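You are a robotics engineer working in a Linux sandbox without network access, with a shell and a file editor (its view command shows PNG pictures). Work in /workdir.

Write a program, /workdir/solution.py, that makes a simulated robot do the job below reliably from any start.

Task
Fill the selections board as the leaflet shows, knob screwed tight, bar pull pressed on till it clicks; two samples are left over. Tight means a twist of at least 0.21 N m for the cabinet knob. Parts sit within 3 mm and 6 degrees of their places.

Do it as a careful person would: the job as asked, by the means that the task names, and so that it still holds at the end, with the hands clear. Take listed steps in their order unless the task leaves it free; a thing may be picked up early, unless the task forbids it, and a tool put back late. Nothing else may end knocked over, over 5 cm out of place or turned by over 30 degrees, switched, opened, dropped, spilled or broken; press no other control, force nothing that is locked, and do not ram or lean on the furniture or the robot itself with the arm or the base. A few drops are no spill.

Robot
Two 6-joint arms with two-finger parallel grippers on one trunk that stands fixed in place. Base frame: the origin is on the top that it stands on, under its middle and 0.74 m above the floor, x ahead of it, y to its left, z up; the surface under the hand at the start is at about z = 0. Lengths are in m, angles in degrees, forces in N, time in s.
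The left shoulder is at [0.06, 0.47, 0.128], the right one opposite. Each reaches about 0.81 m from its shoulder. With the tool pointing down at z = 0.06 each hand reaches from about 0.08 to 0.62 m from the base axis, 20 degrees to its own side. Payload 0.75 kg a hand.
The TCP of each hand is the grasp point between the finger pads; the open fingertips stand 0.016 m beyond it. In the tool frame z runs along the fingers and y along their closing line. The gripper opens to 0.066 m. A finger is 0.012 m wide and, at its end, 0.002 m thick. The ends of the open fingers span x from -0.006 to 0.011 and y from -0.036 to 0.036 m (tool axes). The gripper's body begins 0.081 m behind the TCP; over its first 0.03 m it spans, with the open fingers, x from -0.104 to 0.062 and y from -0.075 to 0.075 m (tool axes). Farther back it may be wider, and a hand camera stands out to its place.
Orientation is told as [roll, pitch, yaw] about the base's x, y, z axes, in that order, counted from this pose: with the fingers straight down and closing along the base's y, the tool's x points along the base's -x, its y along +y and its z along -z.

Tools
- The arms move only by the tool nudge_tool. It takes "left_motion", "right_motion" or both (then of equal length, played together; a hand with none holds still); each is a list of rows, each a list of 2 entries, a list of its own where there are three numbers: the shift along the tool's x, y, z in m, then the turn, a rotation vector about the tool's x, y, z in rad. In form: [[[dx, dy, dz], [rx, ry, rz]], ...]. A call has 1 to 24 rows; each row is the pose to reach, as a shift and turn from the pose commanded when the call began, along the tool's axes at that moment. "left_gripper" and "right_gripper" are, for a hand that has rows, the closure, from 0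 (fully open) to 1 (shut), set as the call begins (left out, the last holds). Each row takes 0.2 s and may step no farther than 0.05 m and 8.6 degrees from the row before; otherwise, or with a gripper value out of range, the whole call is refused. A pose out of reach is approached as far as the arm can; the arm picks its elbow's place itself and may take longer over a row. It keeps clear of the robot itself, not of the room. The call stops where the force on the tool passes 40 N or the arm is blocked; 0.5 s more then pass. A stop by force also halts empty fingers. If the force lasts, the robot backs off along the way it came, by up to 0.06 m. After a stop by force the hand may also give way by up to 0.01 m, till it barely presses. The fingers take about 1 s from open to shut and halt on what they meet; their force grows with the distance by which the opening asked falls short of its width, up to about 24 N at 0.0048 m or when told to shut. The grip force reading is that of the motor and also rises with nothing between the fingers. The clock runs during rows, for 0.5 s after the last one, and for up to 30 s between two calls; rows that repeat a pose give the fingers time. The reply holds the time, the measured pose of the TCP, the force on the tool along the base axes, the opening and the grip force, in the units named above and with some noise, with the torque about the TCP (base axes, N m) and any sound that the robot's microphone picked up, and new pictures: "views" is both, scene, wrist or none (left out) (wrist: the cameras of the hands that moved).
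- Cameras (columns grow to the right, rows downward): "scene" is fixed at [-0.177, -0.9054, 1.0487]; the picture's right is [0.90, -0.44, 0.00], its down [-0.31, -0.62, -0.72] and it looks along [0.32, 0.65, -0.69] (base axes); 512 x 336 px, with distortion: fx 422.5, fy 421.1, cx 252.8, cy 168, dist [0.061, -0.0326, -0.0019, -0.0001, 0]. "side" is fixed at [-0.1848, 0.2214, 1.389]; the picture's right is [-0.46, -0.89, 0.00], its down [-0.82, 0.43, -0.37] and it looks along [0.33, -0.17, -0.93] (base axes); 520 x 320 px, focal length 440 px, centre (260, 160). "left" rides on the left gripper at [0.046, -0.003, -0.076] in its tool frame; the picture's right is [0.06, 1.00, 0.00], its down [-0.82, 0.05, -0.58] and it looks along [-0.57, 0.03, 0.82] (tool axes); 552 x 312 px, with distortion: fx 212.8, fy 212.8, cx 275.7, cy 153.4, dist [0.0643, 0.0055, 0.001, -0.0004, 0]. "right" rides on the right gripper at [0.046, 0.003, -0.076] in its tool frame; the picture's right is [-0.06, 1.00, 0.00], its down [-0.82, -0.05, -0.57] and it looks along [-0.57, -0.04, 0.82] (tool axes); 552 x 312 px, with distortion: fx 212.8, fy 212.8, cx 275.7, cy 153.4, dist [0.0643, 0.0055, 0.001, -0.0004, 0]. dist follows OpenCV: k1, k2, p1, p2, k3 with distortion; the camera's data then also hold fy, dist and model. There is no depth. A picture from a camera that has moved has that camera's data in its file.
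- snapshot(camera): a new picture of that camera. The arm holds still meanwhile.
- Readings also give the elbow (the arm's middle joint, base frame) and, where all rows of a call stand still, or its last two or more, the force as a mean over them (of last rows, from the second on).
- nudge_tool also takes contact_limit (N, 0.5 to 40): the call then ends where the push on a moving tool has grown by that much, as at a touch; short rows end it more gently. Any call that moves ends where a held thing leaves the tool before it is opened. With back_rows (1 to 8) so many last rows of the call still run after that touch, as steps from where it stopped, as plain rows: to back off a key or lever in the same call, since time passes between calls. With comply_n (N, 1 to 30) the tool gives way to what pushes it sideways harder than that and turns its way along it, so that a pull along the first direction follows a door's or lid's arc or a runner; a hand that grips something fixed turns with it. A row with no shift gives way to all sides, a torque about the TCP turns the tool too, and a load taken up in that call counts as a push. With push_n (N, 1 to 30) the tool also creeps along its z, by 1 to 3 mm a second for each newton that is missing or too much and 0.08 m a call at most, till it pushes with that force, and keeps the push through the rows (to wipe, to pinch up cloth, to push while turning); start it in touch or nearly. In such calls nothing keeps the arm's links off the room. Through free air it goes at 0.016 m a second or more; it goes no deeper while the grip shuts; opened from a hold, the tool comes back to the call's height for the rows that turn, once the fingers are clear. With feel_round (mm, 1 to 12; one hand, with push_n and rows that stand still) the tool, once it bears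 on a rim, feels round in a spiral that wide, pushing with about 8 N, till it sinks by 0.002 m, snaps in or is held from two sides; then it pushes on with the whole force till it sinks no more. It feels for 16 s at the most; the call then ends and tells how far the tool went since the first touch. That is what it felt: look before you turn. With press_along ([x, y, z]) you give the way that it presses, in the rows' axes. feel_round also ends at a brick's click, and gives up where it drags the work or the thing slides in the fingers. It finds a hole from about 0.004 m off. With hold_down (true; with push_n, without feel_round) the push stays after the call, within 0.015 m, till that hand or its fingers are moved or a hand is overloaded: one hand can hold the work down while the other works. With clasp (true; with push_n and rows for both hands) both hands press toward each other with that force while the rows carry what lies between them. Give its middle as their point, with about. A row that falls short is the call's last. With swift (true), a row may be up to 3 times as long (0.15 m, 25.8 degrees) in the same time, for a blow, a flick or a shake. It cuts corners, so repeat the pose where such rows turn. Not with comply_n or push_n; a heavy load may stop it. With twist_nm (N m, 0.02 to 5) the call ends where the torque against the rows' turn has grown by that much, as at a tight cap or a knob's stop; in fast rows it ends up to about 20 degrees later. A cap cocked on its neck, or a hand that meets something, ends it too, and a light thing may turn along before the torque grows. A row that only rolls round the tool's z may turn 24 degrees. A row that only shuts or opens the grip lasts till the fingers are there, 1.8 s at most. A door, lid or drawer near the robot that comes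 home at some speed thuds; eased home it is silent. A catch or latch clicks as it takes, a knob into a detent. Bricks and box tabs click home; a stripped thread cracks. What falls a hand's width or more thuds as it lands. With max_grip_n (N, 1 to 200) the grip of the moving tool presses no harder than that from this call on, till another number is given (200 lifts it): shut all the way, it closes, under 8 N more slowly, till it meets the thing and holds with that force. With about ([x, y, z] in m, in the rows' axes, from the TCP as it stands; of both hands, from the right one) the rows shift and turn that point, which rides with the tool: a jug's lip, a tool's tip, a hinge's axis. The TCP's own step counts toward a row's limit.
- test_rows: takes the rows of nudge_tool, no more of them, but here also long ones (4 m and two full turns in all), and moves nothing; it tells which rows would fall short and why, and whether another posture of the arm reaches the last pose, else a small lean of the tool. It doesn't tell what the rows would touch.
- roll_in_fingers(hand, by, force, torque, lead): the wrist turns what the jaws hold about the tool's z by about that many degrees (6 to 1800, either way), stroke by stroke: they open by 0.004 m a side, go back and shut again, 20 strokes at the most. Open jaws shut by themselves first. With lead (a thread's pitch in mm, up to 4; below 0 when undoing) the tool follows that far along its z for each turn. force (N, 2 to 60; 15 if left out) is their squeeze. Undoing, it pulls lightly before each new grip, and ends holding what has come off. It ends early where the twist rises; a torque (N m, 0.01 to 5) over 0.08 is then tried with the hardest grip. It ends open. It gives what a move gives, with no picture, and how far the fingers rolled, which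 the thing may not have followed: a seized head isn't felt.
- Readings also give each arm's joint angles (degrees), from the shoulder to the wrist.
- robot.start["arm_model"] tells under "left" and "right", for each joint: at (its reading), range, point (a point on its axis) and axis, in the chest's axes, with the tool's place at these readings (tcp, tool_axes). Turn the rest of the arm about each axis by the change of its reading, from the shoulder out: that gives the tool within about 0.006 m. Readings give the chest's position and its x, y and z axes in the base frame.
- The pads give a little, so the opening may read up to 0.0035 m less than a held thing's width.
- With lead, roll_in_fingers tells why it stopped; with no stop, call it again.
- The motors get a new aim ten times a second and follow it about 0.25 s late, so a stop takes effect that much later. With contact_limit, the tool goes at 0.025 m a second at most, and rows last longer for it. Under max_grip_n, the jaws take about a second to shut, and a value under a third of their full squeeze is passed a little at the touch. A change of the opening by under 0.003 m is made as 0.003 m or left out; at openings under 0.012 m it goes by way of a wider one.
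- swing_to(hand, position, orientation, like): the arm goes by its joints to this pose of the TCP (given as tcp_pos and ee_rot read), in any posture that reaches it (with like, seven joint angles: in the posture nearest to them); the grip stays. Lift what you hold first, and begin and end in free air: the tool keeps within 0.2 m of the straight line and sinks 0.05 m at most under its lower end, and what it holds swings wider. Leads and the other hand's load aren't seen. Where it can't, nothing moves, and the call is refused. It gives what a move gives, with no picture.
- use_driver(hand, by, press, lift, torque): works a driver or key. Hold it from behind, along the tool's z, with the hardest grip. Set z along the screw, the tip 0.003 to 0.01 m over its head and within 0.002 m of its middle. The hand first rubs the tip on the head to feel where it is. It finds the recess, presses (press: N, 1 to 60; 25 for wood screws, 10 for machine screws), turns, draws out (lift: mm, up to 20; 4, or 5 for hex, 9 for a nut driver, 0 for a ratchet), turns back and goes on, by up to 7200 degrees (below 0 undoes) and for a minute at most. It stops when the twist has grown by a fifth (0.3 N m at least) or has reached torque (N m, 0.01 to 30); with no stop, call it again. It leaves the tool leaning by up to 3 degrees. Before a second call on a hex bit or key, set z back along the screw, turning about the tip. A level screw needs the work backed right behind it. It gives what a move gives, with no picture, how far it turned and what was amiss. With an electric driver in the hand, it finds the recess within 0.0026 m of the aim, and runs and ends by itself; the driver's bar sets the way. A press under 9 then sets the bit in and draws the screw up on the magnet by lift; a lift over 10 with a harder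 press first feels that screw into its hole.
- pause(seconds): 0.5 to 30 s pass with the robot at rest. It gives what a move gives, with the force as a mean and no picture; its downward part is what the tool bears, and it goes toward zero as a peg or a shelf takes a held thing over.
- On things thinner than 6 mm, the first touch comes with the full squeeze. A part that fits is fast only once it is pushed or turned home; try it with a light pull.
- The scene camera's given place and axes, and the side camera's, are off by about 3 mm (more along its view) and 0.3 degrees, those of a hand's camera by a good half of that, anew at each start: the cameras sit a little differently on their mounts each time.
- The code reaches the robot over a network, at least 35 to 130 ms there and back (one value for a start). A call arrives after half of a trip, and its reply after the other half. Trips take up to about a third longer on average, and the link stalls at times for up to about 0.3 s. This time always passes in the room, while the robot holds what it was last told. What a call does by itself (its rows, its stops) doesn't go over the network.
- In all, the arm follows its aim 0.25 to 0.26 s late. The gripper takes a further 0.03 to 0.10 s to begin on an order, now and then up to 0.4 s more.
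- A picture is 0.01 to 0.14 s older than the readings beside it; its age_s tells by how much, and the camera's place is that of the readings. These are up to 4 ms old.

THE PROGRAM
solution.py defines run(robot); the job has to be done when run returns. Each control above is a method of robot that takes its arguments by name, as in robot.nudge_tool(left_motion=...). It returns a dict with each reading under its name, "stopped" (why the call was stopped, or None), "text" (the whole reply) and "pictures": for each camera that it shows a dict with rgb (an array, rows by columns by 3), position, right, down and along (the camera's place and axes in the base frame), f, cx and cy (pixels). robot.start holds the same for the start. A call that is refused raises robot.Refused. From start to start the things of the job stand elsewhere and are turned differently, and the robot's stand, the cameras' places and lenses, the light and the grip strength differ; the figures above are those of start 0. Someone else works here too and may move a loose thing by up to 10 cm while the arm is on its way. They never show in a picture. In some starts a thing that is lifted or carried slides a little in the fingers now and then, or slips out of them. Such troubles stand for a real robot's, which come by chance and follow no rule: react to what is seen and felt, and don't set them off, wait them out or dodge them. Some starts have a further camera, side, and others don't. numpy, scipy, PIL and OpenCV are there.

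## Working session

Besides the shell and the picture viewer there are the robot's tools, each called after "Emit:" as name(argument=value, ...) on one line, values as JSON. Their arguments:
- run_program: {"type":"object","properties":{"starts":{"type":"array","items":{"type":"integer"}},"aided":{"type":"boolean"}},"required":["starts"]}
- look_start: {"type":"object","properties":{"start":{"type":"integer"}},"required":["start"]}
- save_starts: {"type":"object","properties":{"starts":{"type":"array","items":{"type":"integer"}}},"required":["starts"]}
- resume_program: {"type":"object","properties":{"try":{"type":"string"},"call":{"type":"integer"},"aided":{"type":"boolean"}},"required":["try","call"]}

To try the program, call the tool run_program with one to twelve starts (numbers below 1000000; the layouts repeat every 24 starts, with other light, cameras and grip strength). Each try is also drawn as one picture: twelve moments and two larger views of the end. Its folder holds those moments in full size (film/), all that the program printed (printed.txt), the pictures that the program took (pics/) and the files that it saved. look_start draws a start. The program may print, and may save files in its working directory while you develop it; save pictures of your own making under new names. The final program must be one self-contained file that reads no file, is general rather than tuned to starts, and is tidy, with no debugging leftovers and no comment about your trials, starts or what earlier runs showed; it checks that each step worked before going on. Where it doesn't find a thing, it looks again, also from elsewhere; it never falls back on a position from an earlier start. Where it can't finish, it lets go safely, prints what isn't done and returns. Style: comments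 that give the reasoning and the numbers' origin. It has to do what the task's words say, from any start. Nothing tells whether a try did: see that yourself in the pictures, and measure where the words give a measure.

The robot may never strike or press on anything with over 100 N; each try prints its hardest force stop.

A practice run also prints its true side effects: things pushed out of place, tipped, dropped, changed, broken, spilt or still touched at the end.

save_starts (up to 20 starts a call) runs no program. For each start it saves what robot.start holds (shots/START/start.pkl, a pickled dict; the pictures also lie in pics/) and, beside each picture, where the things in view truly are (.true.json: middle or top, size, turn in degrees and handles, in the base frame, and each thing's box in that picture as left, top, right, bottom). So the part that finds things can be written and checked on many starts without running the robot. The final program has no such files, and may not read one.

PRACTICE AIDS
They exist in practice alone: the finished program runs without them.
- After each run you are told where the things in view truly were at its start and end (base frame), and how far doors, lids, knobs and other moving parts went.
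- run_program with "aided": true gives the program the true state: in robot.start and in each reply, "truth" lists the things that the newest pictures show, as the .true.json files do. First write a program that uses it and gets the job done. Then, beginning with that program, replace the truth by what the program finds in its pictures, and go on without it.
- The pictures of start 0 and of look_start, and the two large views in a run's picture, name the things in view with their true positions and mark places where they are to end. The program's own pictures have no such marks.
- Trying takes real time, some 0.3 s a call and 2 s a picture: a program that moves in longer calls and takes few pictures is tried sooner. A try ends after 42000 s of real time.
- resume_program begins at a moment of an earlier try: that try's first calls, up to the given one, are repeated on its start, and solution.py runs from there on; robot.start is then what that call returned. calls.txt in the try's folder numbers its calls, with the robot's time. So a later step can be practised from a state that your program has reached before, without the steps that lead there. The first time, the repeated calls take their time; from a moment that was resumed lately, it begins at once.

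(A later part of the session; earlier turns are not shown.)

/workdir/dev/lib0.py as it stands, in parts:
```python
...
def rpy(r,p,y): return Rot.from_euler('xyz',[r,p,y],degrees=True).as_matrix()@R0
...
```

```bash
cd /workdir; ls runs/004_start0/pics | head -30 | tr '\n' ' '; python3 -c "
import pickle,cv2,numpy as np
L=pickle.load(open('runs/004_start0/log.pkl','rb'))
ims=[cv2.resize(r['pictures']['left']['rgb'][::-1,::-1,::-1],None,fx=1.5,fy=1.5,interpolation=cv2.INTER_CUBIC) for t,r in L[1:10]]
ims=[ims[i] for i in (0,1,2,3,5,8)]
cv2.imwrite('tmp/a.png',np.vstack([np.hstack(ims[i:i+2]) for i in (0,2,4)]))
print(L[1][1]['truth'] if 0 else type(L[1][1]['truth']), L[1][1]['pictures']['left'].keys(), L[1][1]['taken'])
print(L[1][1]['truth'])
" | cut -c1-900
```

```text
000_left.json 000_left.png 000_right.json 000_right.png 000_scene.json 000_scene.png 000_side.json 000_side.png 003_left.json 003_left.png 005_left.json 005_left.png 008_left.json 008_left.png 010_left.json 010_left.png 012_left.json 012_left.png 014_left.json 014_left.png 016_left.json 016_left.png 018_left.json 018_left.png 021_left.json 021_left.png 023_left.json 023_left.png 025_left.json 025_left.png <class 'list'> dict_keys(['position', 'right', 'down', 'along', 'f', 'cx', 'cy', 'fy', 'dist', 'model', 'age_s', 'rgb']) 
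[{'name': 'oak flooring sample', 'centre': [0.467, 0.389, 0.01], 'size': [0.046, 0.11, 0.019], 'yaw': 93.0, 'tilt': 0, 'foot_top_z': [0.0, 0.019]}, {'name': 'walnut flooring sample', 'centre': [0.329, 0.212, 0.01], 'size': [0.046, 0.11, 0.019], 'yaw': -92.0, 'tilt': 0, 'foot_top_z': [0.0, 0.019]}, {'name': 'marble counter sample', 'centre': [0.243, 0.337, 0.01], 'size': [0.045, 0.045, 0.02], 'yaw': 102.0, 'tilt': 0, 'foot_top_z': [0.0, 0.02]}, {'name': 'granite counter sample', 'centre': [0.221, 0.249, 0.01], 'size': [0.045, 0.045, 0.02], 'yaw': 84.0, 'tilt': 0, 'foot_top_z': [0.0, 0.02]}, {'name': 'teal hexagon tile', 'centre': [0.299, -0.309, 0.009], 'size': [0.048, 0.042, 0.018], 'yaw': -155.0, 'tilt': 0, 'foot_top_z': [0.0, 0.018]}, {'name': 'orange hexagon tile', 'centre': [0.192, -0.435, 0.009], 'size': [0.048, 0.042, 0.018], 'yaw': -36.0, 'tilt': 0, 'foot_top_z': [0.0, 0.018]}, {'
```

View /workdir/tmp/a.png

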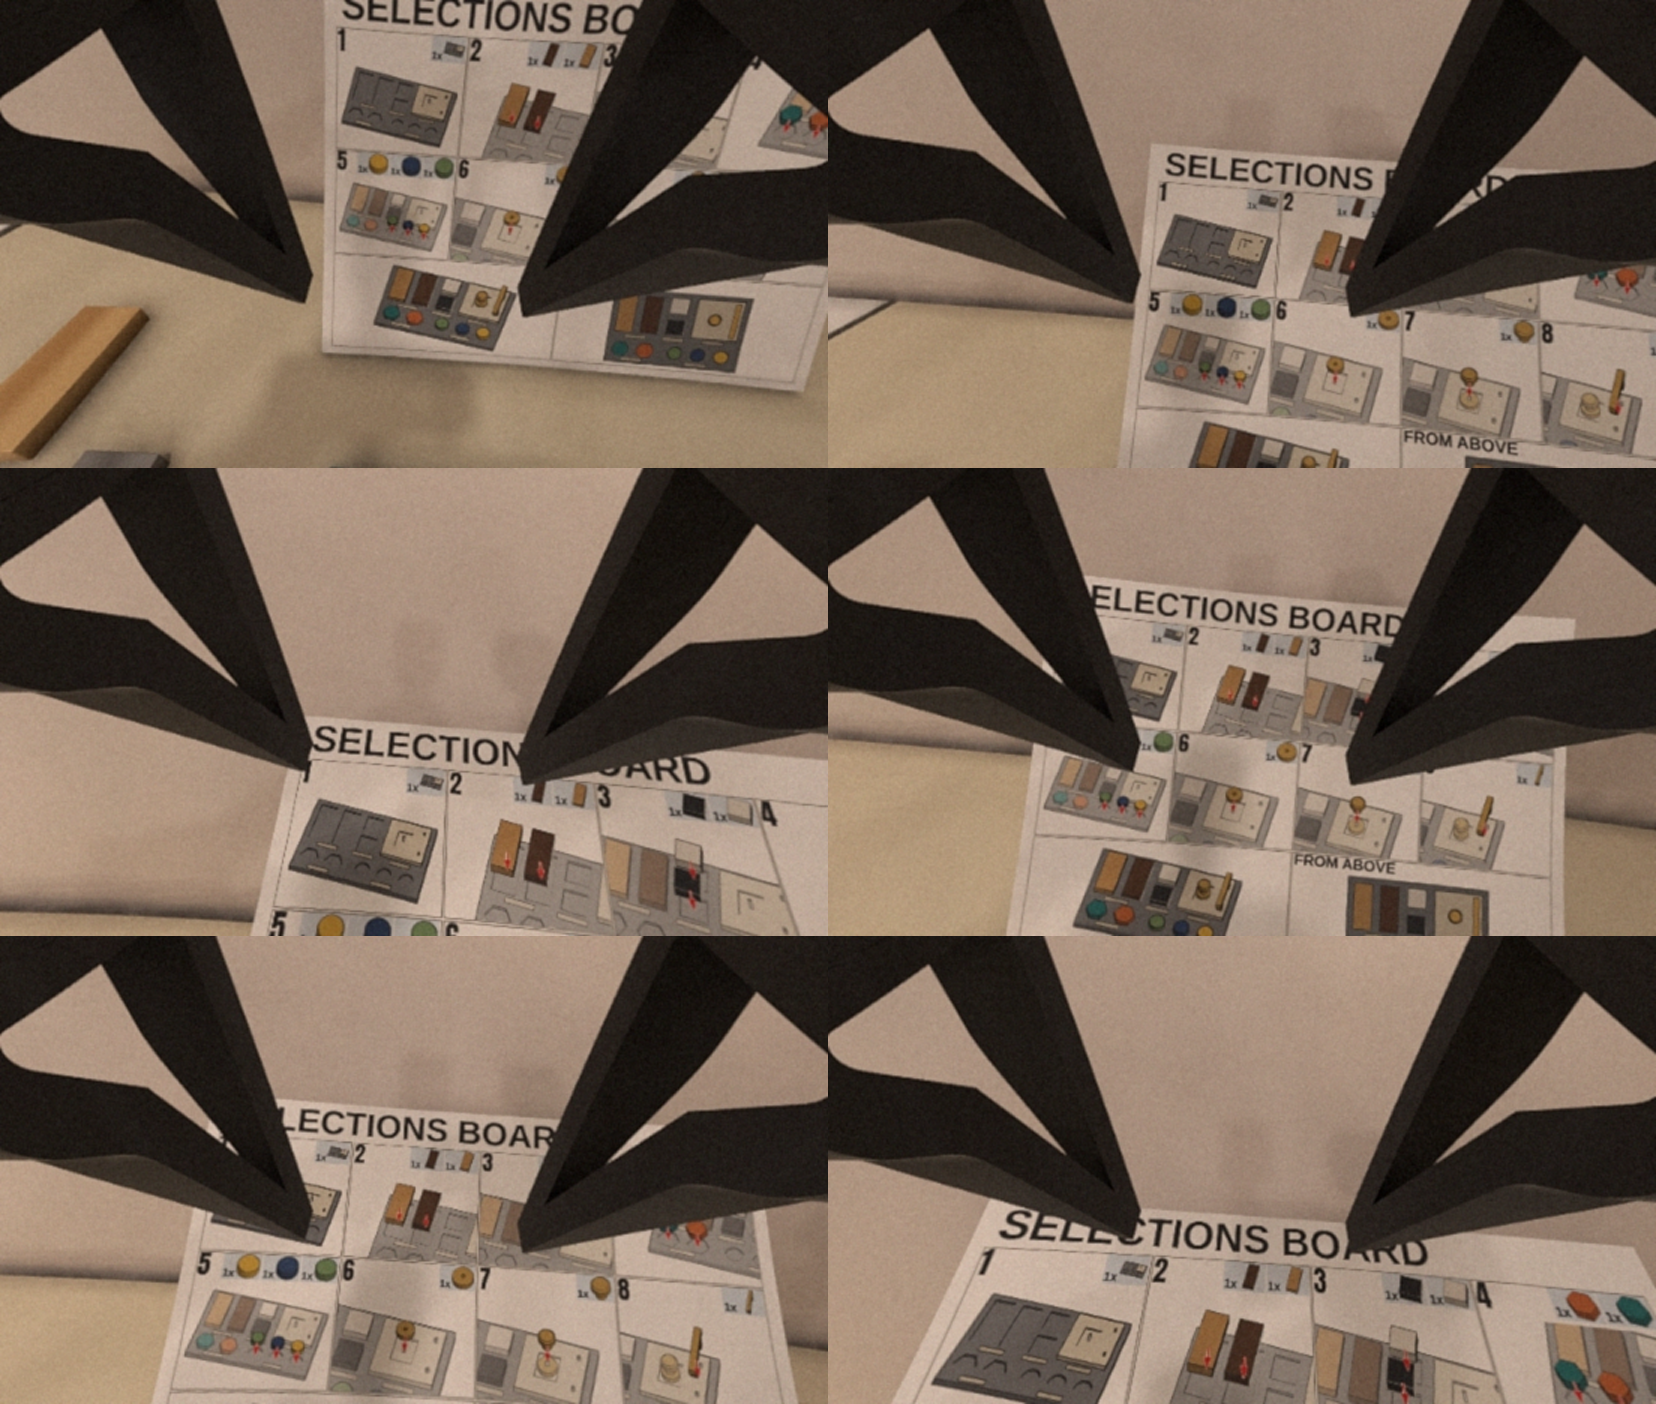

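```bash
cd /workdir; cat > dev/kin.py <<'EOF'
import numpy as np
from scipy.spatial.transform import Rotation as Rot
JI=[0,1,3,4,5,6]
def rodr(a,t):
    K=np.array([[0,-a[2],a[1]],[a[2],0,-a[0]],[-a[1],a[0],0]])
    return np.eye(3)+np.sin(t)*K+(1-np.cos(t))*K@K
class Kin:
    def __init__(s,start,side):
        m=start['arm_model'][side];c=np.array(start['chest position'],float)
        s.q0=np.radians(np.array(m['at'])[JI]);s.lim=np.radians(np.array(m['range'])[JI])
        s.pt=np.array(m['point'])[JI]+c;s.ax=np.array(m['axis'])[JI];s.ax/=np.linalg.norm(s.ax,axis=1)[:,None]
        s.p0=np.array(m['tcp'])+c;s.R0=Rot.from_matrix(np.array(m['tool_axes']).T).as_matrix()
    def fk(s,q,jac=False):
        R=np.eye(3);t=np.zeros(3);A=[];P=[]
        for i in range(6):
            A.append(R@s.ax[i]);P.append(R@s.pt[i]+t)
            Ri=rodr(s.ax[i],q[i]-s.q0[i]);t=t+R@(s.pt[i]-Ri@s.pt[i]);R=R@Ri
        p=R@s.p0+t;R=R@s.R0
        if not jac:return p,R
        A=np.array(A);P=np.array(P)
        return p,R,np.vstack([np.cross(A,p-P).T,A.T])
    def ik(s,p,R,q):
        q=np.array(q,float)
        for it in range(60):
            pp,RR,J=s.fk(q,True)
            e=np.r_[p-pp,Rot.from_matrix(R@RR.T).as_rotvec()]
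            if np.abs(e).max()<2e-6:return q
            d=np.linalg.solve(J.T@J+1e-6*np.eye(6),J.T@e)
            d*=min(1,0.3/np.abs(d).max());q=np.clip(q+d,s.lim[:,0],s.lim[:,1])
        return None
EOF
python3 -c "
import sys;sys.path.insert(0,'dev')
from kin import *;from lib0 import rpy,torpy
import pickle
d=pickle.load(open('shots/0/start.pkl','rb'))
np.set_printoptions(precision=4,suppress=True,linewidth=200)
for side in ('left','right'):
    K=Kin(d,side)
    p,R,J=K.fk(np.zeros(6),True);print(p,R)
    sg=1 if side=='left' else -1
    for z in (0.02,0.05,0.1,0.15,0.2,0.25,0.3):
        out=[]
        for r in np.arange(0.05,0.75,0.01):
            q=K.ik(np.array([0.06+r*0.6,sg*(0.47-r*0.8),z]),rpy(0,0,0),K.q0)
            if q is not None: out.append((round(r,2),np.degrees(q).round(0)))
        print(side,z,out[0],out[-1])
K=Kin(d,'left')
for q,ref in (([48.7,21.7,62.7,-10.8,85.9,48.6],[0.42-.0031,0.1206,0.2208]),([54.0,48.2,11.7,-27.3,97.1,44.7],[0.4804,0.0462,0.2699])):
    print(K.fk(np.radians(q))[0],ref)
"

```

```text
[0.1194 0.4698 0.9278] [[ 1.      0.0008 -0.0008]
 [-0.0008  1.     -0.0001]
 [ 0.0008  0.0001  1.    ]]
left 0.02 (np.float64(0.05), array([ 53., -60., 171.,   0.,  68.,  53.])) (np.float64(0.59), array([53., 60., 31.,  0., 89., 53.]))
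left 0.05 (np.float64(0.05), array([ 53., -64., 166.,   0.,  78.,  53.])) (np.float64(0.59), array([53., 61., 24.,  0., 95., 53.]))
left 0.1 (np.float64(0.05), array([ 53., -66., 157.,   0.,  89.,  53.])) (np.float64(0.58), array([ 53.,  59.,  18.,   0., 103.,  53.]))
left 0.15 (np.float64(0.05), array([ 53., -65., 147.,   0.,  98.,  53.])) (np.float64(0.56), array([ 53.,  51.,  24.,   0., 105.,  53.]))
left 0.2 (np.float64(0.05), array([ 53., -63., 137.,   0., 106.,  53.])) (np.float64(0.54), array([ 53.,  48.,  19.,   0., 113.,  53.]))
left 0.25 (np.float64(0.05), array([ 53., -59., 126.,   0., 113.,  53.])) (np.float64(0.51), array([ 53.,  41.,  23.,   0., 117.,  53.]))
left 0.3 (np.float64(0.05), array([ 53., -55., 115.,   0., 120.,  53.])) (np.float64(0.47), array([ 53.,  32.,  28.,   0., 120.,  53.]))
[ 0.1195 -0.4701  0.9278] [[ 1.     -0.0008 -0.001 ]
 [ 0.0008  1.      0.    ]
 [ 0.001  -0.      1.    ]]
right 0.02 (np.float64(0.05), array([ 53., -59., 171.,   0.,  68.,  53.])) (np.float64(0.59), array([53., 60., 31.,  0., 89., 53.]))
right 0.05 (np.float64(0.05), array([ 53., -64., 166.,   0.,  78.,  53.])) (np.float64(0.59), array([53., 61., 23.,  0., 96., 53.]))
right 0.1 (np.float64(0.05), array([ 53., -66., 157.,   0.,  89.,  53.])) (np.float64(0.58), array([ 53.,  59.,  17.,   0., 103.,  53.]))
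right 0.15 (np.float64(0.05), array([ 53., -65., 147.,   0.,  98.,  53.])) (np.float64(0.56), array([ 53.,  51.,  24.,   0., 105.,  53.]))
right 0.2 (np.float64(0.05), array([ 53., -63., 137.,   0., 106.,  53.])) (np.float64(0.54), array([ 53.,  48.,  19.,   0., 113.,  53.]))
right 0.25 (np.float64(0.05), array([ 53., -59., 126.,   0., 113.,  53.])) (np.float64(0.51), array([ 53.,  41.,  22.,   0., 117.,  53.]))
right 0.3 (np.float64(0.05), array([ 53., -55., 115.,   0., 120.,  53.])) (np.float64(0.47), array([ 53.,  32.,  28.,   0., 120.,  53.]))
[0.4169 0.1203 0.2207] [0.4169, 0.1206, 0.2208]
[0.4803 0.0461 0.2694] [0.4804, 0.0462, 0.2699]
```

```bash
cd /workdir; cat > dev/lib1.py <<'EOF'
import numpy as np, cv2, pickle, time
from scipy.spatial.transform import Rotation as Rot
np.set_printoptions(precision=4,suppress=True,linewidth=220)
R0=np.diag([-1.,1.,-1.])
def rpy(r,p,y): return Rot.from_euler('xyz',[r,p,y],degrees=True).as_matrix()@R0
def torpy(R): return Rot.from_matrix(R@R0).as_euler('xyz',degrees=True)
LOG=[];MOV=[]
class Arm:
    def __init__(s,robot,side):
        s.robot=robot;s.side=side;s.K=Kin(robot.start if 'arm_model' in robot.start else ARM0,side);s.take(robot.start);s.cp=s.p.copy();s.cR=s.R.copy();s.cq=s.q.copy()
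    def take(s,r):
        s.r=r
        s.p=np.array(r[s.side+'_tcp_pos']);s.R=rpy(*r[s.side+'_ee_rot']);s.f=np.array(r[s.side+'_ft_force']);s.w=r[s.side+'_width']
        s.q=np.radians(np.array(r[s.side+'_joint angles'])[JI])
    def rows(s,p,R,step=0.04,ang=7.5,hold=0):
        d=s.cR.T@(np.array(p)-s.cp);rv=Rot.from_matrix(s.cR.T@R).as_rotvec()
        n=int(max(1,np.ceil(np.linalg.norm(d)/step),np.ceil(np.degrees(np.linalg.norm(rv))/ang)))
        rows=[[list(d*k/n),list(rv*k/n)] for k in range(1,n+1)]
        return rows+[rows[-1]]*hold
    def ok(s,p,R):
        q=s.cq
        for d,rv in s.rows(p,R):
            q=s.K.ik(s.cp+s.cR@d,s.cR@Rot.from_rotvec(rv).as_matrix(),q)
            if q is None or q[2]<np.radians(22) or (np.minimum(q-s.K.lim[:,0],s.K.lim[:,1]-q)<0.04).any(): return False
        return True
    def go(s,p,R=None,grip=None,step=0.04,hold=1,say=True,**kw):
        R=s.cR if R is None else R
        p=np.array(p,float)
        if not s.ok(p,R):
            print('skip',p,torpy(R));return None
        while True:
            rows=s.rows(p,R,step,hold=hold)
            part=len(rows)>24
            rows=rows[:24]
            a={s.side+'_motion':[[[float(x) for x in u] for u in r] for r in rows]}
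            if grip is not None:a[s.side+'_gripper']=grip
            q0=s.q.copy();cq0=s.cq.copy()
            r=s.robot.nudge_tool(**a,**kw)
            s.take(r)
            for d,rv in rows: s.cq=s.K.ik(s.cp+s.cR@d,s.cR@Rot.from_rotvec(rv).as_matrix(),s.cq)
            s.cp=s.cp+s.cR@np.array(rows[-1][0]);s.cR=s.cR@Rot.from_rotvec(rows[-1][1]).as_matrix()
            if r['stopped']:
                s.cp=s.p.copy();s.cR=s.R.copy();s.cq=s.q.copy()
            qf=s.K.ik(s.p,s.R,s.q)
            MOV.append(dict(side=s.side,q0=q0,cq0=cq0,q=s.q,qf=qf,cq=s.cq,p=s.p,R=s.R,cp=s.cp,cR=s.cR,f=s.f,tq=r[s.side+'_ft_torque'],t=r['time_s'],stopped=r['stopped']))
            if say: print(s.side[0],r['time_s'],s.cp.round(4),torpy(s.cR).round(1),'err',((s.p-s.cp)*1000).round(1),'dq',np.degrees(s.q-s.cq).round(1),'mv',np.sign(np.degrees(s.cq-cq0).round(0)),'F',s.f,'w',s.w,r['stopped'] or '')
            if not part or r['stopped']: return r
    def snap(s,tag='',cam=None):
        r=s.robot.snapshot(camera=cam or s.side)
        LOG.append(dict(tag=tag,side=s.side,pic=r['pictures'][cam or s.side],truth=r.get('truth'),p=s.p,R=s.R,q=s.q,w=s.w,f=s.f,cq=s.cq,tq=s.r[s.side+'_ft_torque']))
        return r['pictures'][cam or s.side]
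def dump(): pickle.dump((LOG,MOV),open('log.pkl','wb'))
EOF
cat > dev/e2.py <<'EOF'
def run(robot):
    L=Arm(robot,'left');Rr=Arm(robot,'right')
    b=[t for t in robot.start['truth'] if t['name']=='selections board'][0]['centre']
    rng=np.random.default_rng(int(robot.start['left_tcp_pos'][0]*1e4))
    Rr.go([0.30,-0.40,0.25],rpy(0,0,0))
    for A,sg in ((L,1),(Rr,-1)):
        n=0
        while n<30:
            z=rng.uniform(0.07,0.22)
            p=np.array([b[0]+rng.uniform(-0.15,0.08),b[1]+sg*rng.uniform(-0.08,0.25),z])
            if np.hypot(p[0],p[1])<0.16: continue
            aim=np.degrees(np.arctan2(b[1]-p[1],b[0]-p[0]))
            yaw=np.clip(aim+rng.uniform(-40,40),-110,110)
            if sg*yaw>60: continue
            R=Rot.from_euler('z',yaw,degrees=True).as_matrix()@rpy(rng.uniform(-5,5),rng.uniform(-15,10),0)
            if not A.ok(p,R): continue
            A.go(p,R);A.snap('board');n+=1
        A.go([A.cp[0],A.cp[1],0.17]);A.go([0.3,sg*0.3,0.22],rpy(0,0,0));A.go([0.3,sg*0.4,0.25],rpy(0,0,0))
        A.snap('scene','scene');A.snap('side','side')
    dump()
EOF
cat dev/kin.py dev/lib1.py dev/e2.py > solution.py
```

```text
(no output)
```

Emit:
run_program(starts=[0], aided=true)

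```text
start 0: the program ran to its end; ended at 148 s after 131 calls; force stops 0; side effects: none; picture: runs/005_start0/film.png
truly, at the start (base frame, m): oak flooring sample middle [0.467, 0.389, 0.01], turned 93.0 degrees; walnut flooring sample middle [0.329, 0.212, 0.01], turned -92.0 degrees; marble counter sample middle [0.243, 0.337, 0.01], turned 102.0 degrees; granite counter sample middle [0.221, 0.249, 0.01], turned 84.0 degrees; teal hexagon tile middle [0.299, -0.309, 0.009], turned -155.0 degrees; orange hexagon tile middle [0.192, -0.435, 0.009], turned -36.0 degrees; green paint puck middle [0.301, -0.422, 0.009], turned -17.0 degrees; blue paint puck middle [0.151, -0.107, 0.009], turned 67.0 degrees; yellow paint puck middle [0.096, -0.282, 0.009], turned 169.0 degrees; knob backplate middle [0.46, -0.319, 0.005], turned 104.0 degrees; cabinet knob middle [0.237, -0.226, 0.015], turned -81.0 degrees; bar pull middle [0.381, -0.417, 0.007], turned 0.0 degrees; selections board middle [0.305, -0.01, 0.023], turned -90.0 degrees; ash flooring sample middle [0.36, 0.3, 0.01], turned -90.0 degrees; pink paint puck middle [0.222, -0.31, 0.009], turned -90.0 degrees; selections leaflet middle [0.606, -0.007, 0.133], turned -87.0 degrees
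truly, at the end (base frame, m): oak flooring sample middle [0.467, 0.389, 0.01], turned 93.0 degrees; walnut flooring sample middle [0.329, 0.212, 0.01], turned -92.0 degrees; marble counter sample middle [0.243, 0.337, 0.01], turned 102.0 degrees; granite counter sample middle [0.221, 0.249, 0.01], turned 84.0 degrees; teal hexagon tile middle [0.299, -0.309, 0.009], turned -155.0 degrees; orange hexagon tile middle [0.192, -0.435, 0.009], turned -36.0 degrees; green paint puck middle [0.301, -0.422, 0.009], turned -17.0 degrees; blue paint puck middle [0.151, -0.107, 0.009], turned 67.0 degrees; yellow paint puck middle [0.096, -0.282, 0.009], turned 169.0 degrees; knob backplate middle [0.46, -0.319, 0.005], turned 104.0 degrees; cabinet knob middle [0.237, -0.226, 0.015], turned -81.0 degrees; bar pull middle [0.381, -0.417, 0.007], turned 0.0 degrees; ash flooring sample middle [0.36, 0.3, 0.01], turned -90.0 degrees; pink paint puck middle [0.222, -0.31, 0.009], turned -90.0 degrees; selections board middle [0.305, -0.01, 0.023], turned -90.0 degrees
1. -1.  1.  1. -1. -1.] F [ 9.8 12.2  0.6] w 0.066 
r 117.6 [0.1772 0.0124 0.1231] [ 2.7 -7.5 11.7] err [ 0.4 -1.5  0.3] dq [ 0.1 -0.2  0.3 -0.4  0.1  0.2] mv [ 1.  1. -1. -1.  1.  1.] F [ -2.5 -13.8  -3.1] w 0.066 
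r 120.7 [ 0.3222 -0.0723  0.154 ] [  4.6 -13.9  87.6] err [-0.1 -1.8  0.2] dq [ 0.  -0.5  0.5 -0.4 -0.3  0.3] mv [-1. -1.  1.  1. -1. -1.] F [ -8.8 -10.2  -4.7] w 0.066 
r 122.3 [ 0.3037 -0.0708  0.0924] [  0.4   3.4 107.2] err [-0.4 -0.2  1.1] dq [ 0.  -0.3  0.2 -0.2 -0.1  0.3] mv [ 1.  1. -1. -1.  1. -1.] F [ -7.  -12.5  -2.7] w 0.066 
r 124.0 [ 0.3008 -0.1408  0.1239] [ 1.1 -8.6 85.3] err [ 1.6  2.4 -5. ] dq [ 0.2  1.3 -0.9 -0.3  0.4 -0. ] mv [-1. -1.  1.  1. -1.  1.] F [ 9.4 10.5  0.5] w 0.066 
r 125.8 [ 0.3044 -0.0708  0.182 ] [ 1.8  7.8 55.3] err [-0.1 -0.2  0.9] dq [ 0.1 -0.3  0.2 -0.1 -0.2 -0.1] mv [ 1.  1. -1. -1.  1.  1.] F [ -8.9 -13.6  -6.8] w 0.066 
r 128.7 [0.1771 0.0029 0.1514] [ -1.4  -2.1 -10.4] err [-0.9 -0.6  0.4] dq [ 0.2 -0.2  0.2 -0.2  0.1 -0. ] mv [ 1. -1.  1. -1. -1.  1.] F [-0.9 -3.5  0.7] w 0.066 
r 131.8 [ 0.3102 -0.0914  0.189 ] [ 1.4 -4.8 70.2] err [ 1.2  1.5 -9. ] dq [ 0.2  1.3 -0.3 -0.5  0.2  0.6] mv [-1. -1.  1.  1. -1. -1.] F [ 2.1  3.4 -4.8] w 0.066 
r 133.6 [ 0.2365 -0.1973  0.0715] [ 3.3  8.1 66.4] err [ 0.7 -0.4 -0.6] dq [-0.1  0.4 -0.4 -0.1  0.5 -0.2] mv [ 1. -1.  1. -1. -1.  1.] F [ 7.3  8.6 -0.3] w 0.066 
r 135.3 [ 0.2092 -0.1872  0.1993] [ 1.4  5.7 67.7] err [-0.4 -0.8 -4.6] dq [ 0.   0.5  0.3 -0.   0.2  0.3] mv [ 1. -1. -1. -1.  1.  1.] F [ 1.1  0.1 -6.1] w 0.066 
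r 137.9 [ 0.1898 -0.1048  0.1357] [ 0.9 -2.1  5.5] err [ 0.7 -4.3  1. ] dq [-0.2 -0.7  0.8 -0.2 -0.  -0.3] mv [ 1.  1.  0. -1. -1.  1.] F [-1.8 -7.6  0.1] w 0.066 
r 141.4 [ 0.2626 -0.1702  0.1867] [-3.4  8.4 97.6] err [-2.  -0.4 -7.3] dq [ 0.1  0.5  0.9  0.3 -0.5  0.2] mv [-1. -1. -1. -1.  1. -1.] F [ 0.6  1.4 -5.3] w 0.066 
r 143.2 [ 0.2997 -0.0184  0.1345] [-4.3 -8.  65.4] err [ 1.  -0.3  0.7] dq [-0.   0.3 -0.5 -0.2  0.7 -0.2] mv [ 1.  1. -1.  1. -1.  1.] F [ -6.4 -12.3  -2.3] w 0.066 
r 144.3 [ 0.2997 -0.0184  0.17  ] [-4.3 -8.  65.4] err [ 1.8  0.7 -6.8] dq [-0.   0.9 -0.4 -0.3  0.2  0.2] mv [ 0. -1. -1.  0.  1.  0.] F [-3.  -7.1 -6.2] w 0.066 
r 146.9 [ 0.3  -0.3   0.22] [-0.  0. -0.] err [ 1.4  0.3 -1.4] dq [-0.2  0.2  0.1  0.2 -0.3 -0.6] mv [-1. -1.  1.  1.  1.  1.] F [8.2 5.7 2.9] w 0.066 
r 148.2 [ 0.3  -0.4   0.25] [0. 0. 0.] err [1.3 1.3 0.4] dq [-0.2  0.2 -0.3  0.5 -0.  -0.1] mv [-1. -1.  1.  0.  1. -1.] F [7.5 2.8 3.6] w 0.066
```

```bash
cd /workdir; cat > dev/mont.py <<'EOF'
import cv2,numpy as np
def mont(ims,path,cols=3,scale=1,labels=None,rgb=True,interp=cv2.INTER_CUBIC):
    out=[]
    for i,im in enumerate(ims):
        im=np.ascontiguousarray(im[:,:,::-1] if rgb else im)
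        if scale!=1: im=cv2.resize(im,None,fx=scale,fy=scale,interpolation=interp)
        else: im=im.copy()
        cv2.putText(im,str(labels[i] if labels is not None else i),(4,14),0,0.45,(0,255,255),1,cv2.LINE_AA);out.append(im)
    H=max(i.shape[0] for i in out);W=max(i.shape[1] for i in out)
    out=[np.pad(i,((0,H-i.shape[0]),(0,W-i.shape[1]),(0,0))) for i in out]
    while len(out)%cols: out.append(np.zeros_like(out[0]))
    cv2.imwrite(path,np.vstack([np.hstack(out[i:i+cols]) for i in range(0,len(out),cols)]))
EOF
python3 -c "
import sys;sys.path.insert(0,'dev')
from mont import *;import pickle
L,M=pickle.load(open('runs/005_start0/log.pkl','rb'))
idx=[i for i,l in enumerate(L) if l['tag']=='board']
idx=sorted(idx,key=lambda i:L[i]['p'][2])[:24]
mont([L[i]['pic']['rgb'][:200] for i in idx],'tmp/a.png',3,1,idx)
"
```

```text
(no output)
```

View /workdir/tmp/a.png

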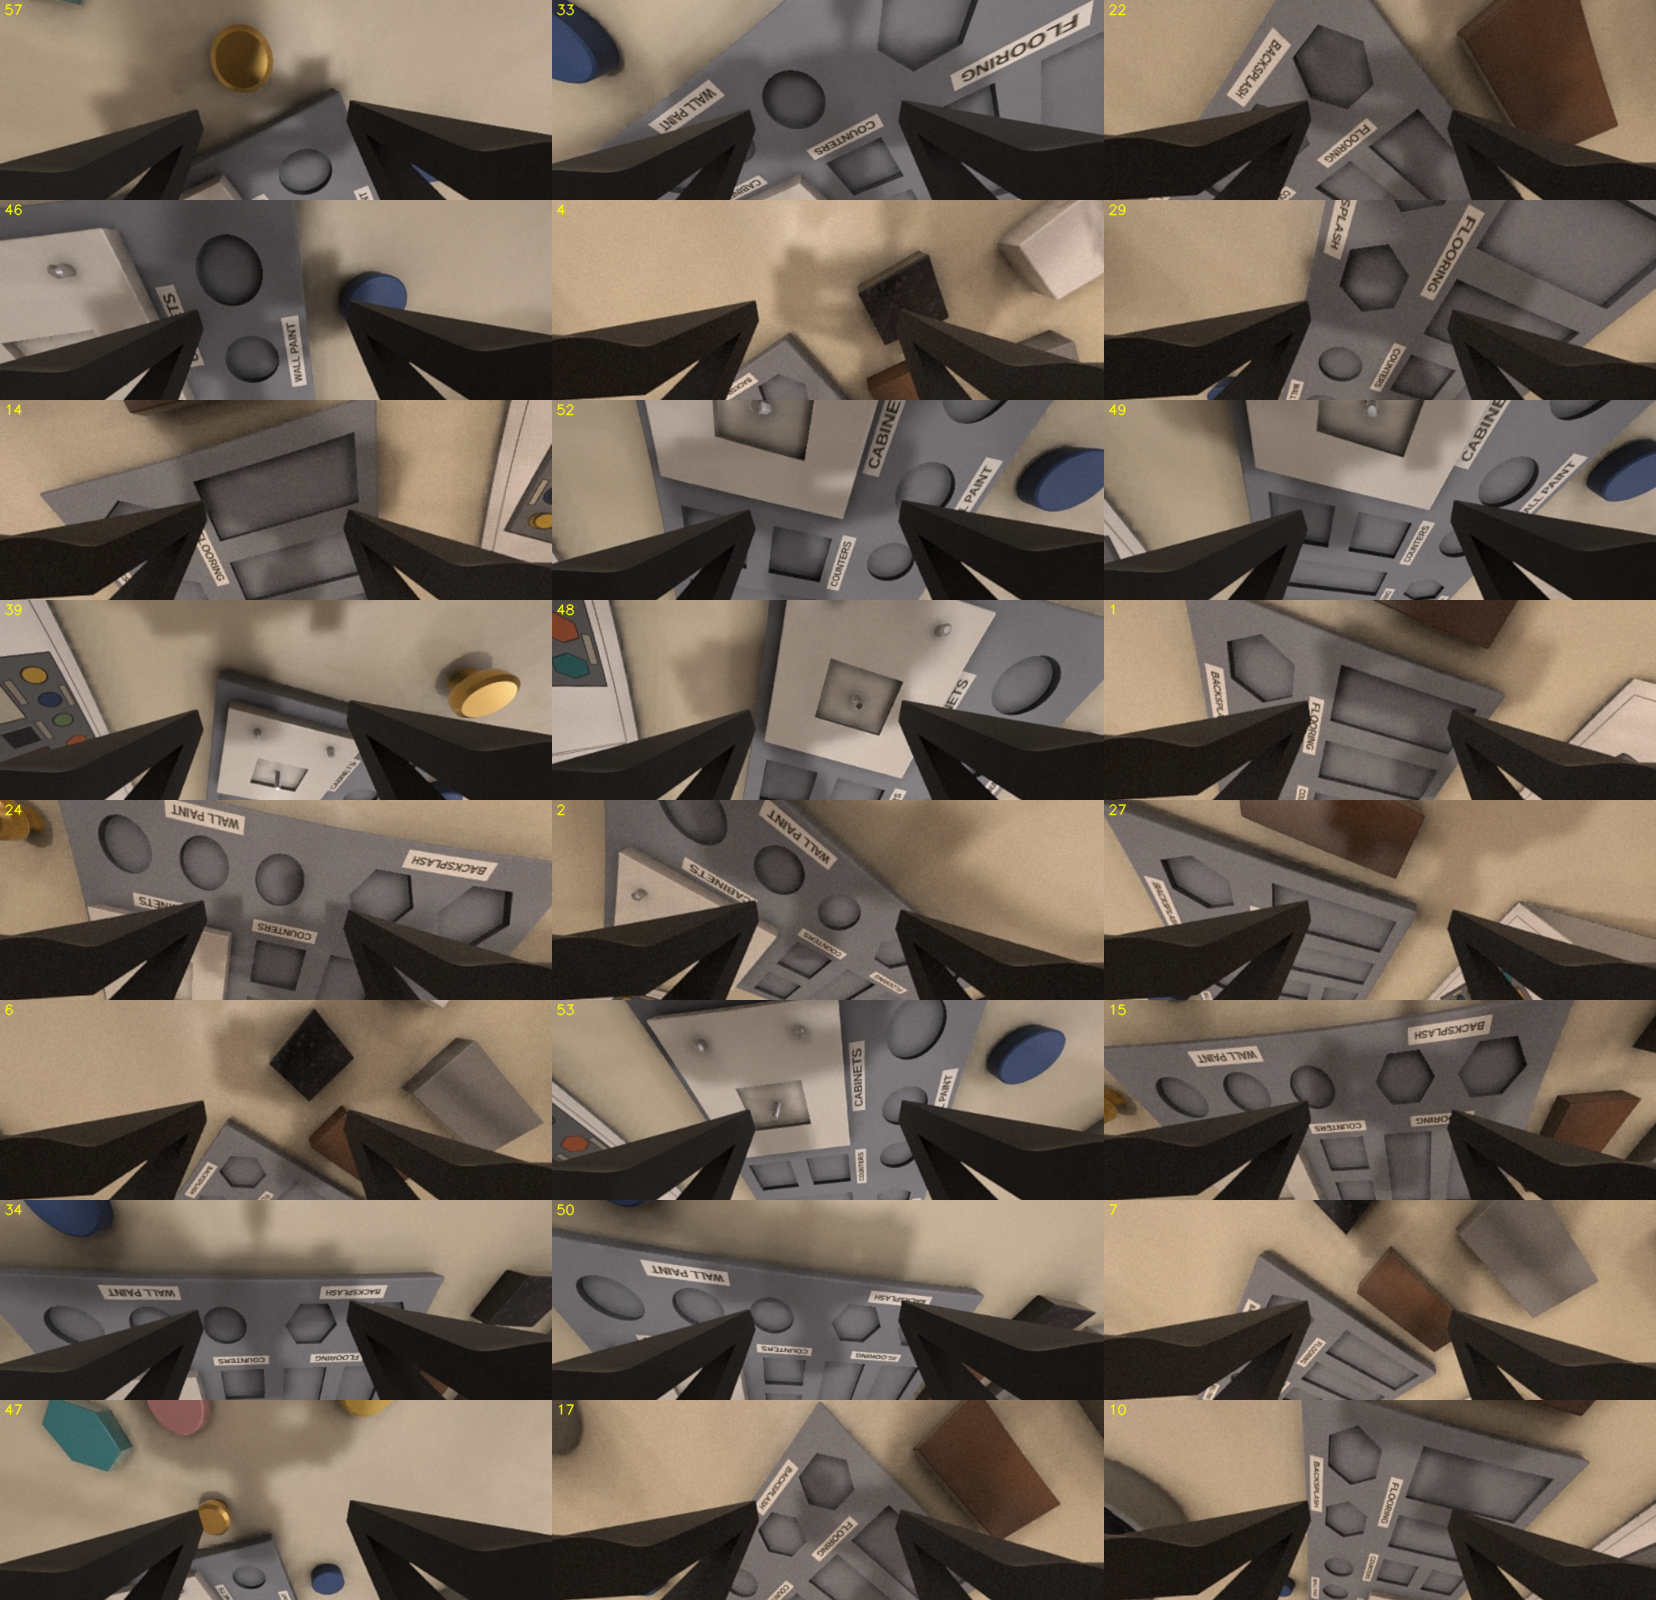

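```bash
cd /workdir; cat > dev/cam.py <<'EOF'
import numpy as np,cv2
from scipy.spatial.transform import Rotation as Rot
class Cam:
    def __init__(s,pic):
        s.rgb=pic['rgb'];s.t=np.array(pic['position'],float)
        s.R=Rot.from_matrix(np.array([pic['right'],pic['down'],pic['along']],float).T).as_matrix()
        s.fx=pic['f'];s.fy=pic.get('fy',pic['f']);s.cx=pic['cx'];s.cy=pic['cy'];s.d=np.array(pic.get('dist',np.zeros(5)),float)
        s.K=np.array([[s.fx,0,s.cx],[0,s.fy,s.cy],[0,0,1]])
    def projc(s,X):
        z=np.maximum(X[...,2],1e-4);x=np.clip(X[...,0]/z,-3,3);y=np.clip(X[...,1]/z,-3,3);r=x*x+y*y;k1,k2,p1,p2,k3=s.d
        g=1+r*(k1+r*(k2+r*k3))
        return np.stack([s.fx*(x*g+2*p1*x*y+p2*(r+2*x*x))+s.cx,s.fy*(y*g+p1*(r+2*y*y)+2*p2*x*y)+s.cy],-1)
    def proj(s,P): return s.projc((np.asarray(P,float)-s.t)@s.R)
    def rayc(s,uv):
        uv=np.asarray(uv,float);u=cv2.undistortPointsIter(uv.reshape(-1,1,2),s.K,s.d,None,None,(3,20,1e-9)).reshape(uv.shape)
        return np.concatenate([u,np.ones(u.shape[:-1]+(1,))],-1)
    def ray(s,uv): return s.rayc(uv)@s.R.T
    def onz(s,uv,z):
        d=s.ray(uv);return s.t+d*((z-s.t[2])/d[...,2])[...,None]
    def ortho(s,x0,x1,y0,y1,z,res):
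        # up = +x, left = +y
        xs=np.arange(x1,x0,-res);ys=np.arange(y1,y0,-res);Y,X=np.meshgrid(ys,xs)
        uv=s.proj(np.stack([X,Y,np.full_like(X,z)],-1)).astype(np.float32)
        return cv2.remap(s.rgb,uv[...,0],uv[...,1],cv2.INTER_CUBIC)
EOF
python3 -c "
import sys;sys.path.insert(0,'dev')
from mont import *;from cam import *;import pickle
L,M=pickle.load(open('runs/005_start0/log.pkl','rb'))
idx=[i for i,l in enumerate(L) if l['tag']=='board']
idx=sorted(idx,key=lambda i:-L[i]['p'][2])[:12]
ims=[]
for i in idx:
    im=Cam(L[i]['pic']).ortho(0.305-.13,0.305+.13,-0.01-.2,-0.01+.2,0.012,0.00075)
    cv2.rectangle(im,(int(.025/.00075),int(.02/.00075)),(int(.375/.00075),int(.24/.00075)),(255,0,0),1);ims.append(im)
mont(ims,'tmp/a.png',3,1,idx)
"
```

```text
(no output)
```

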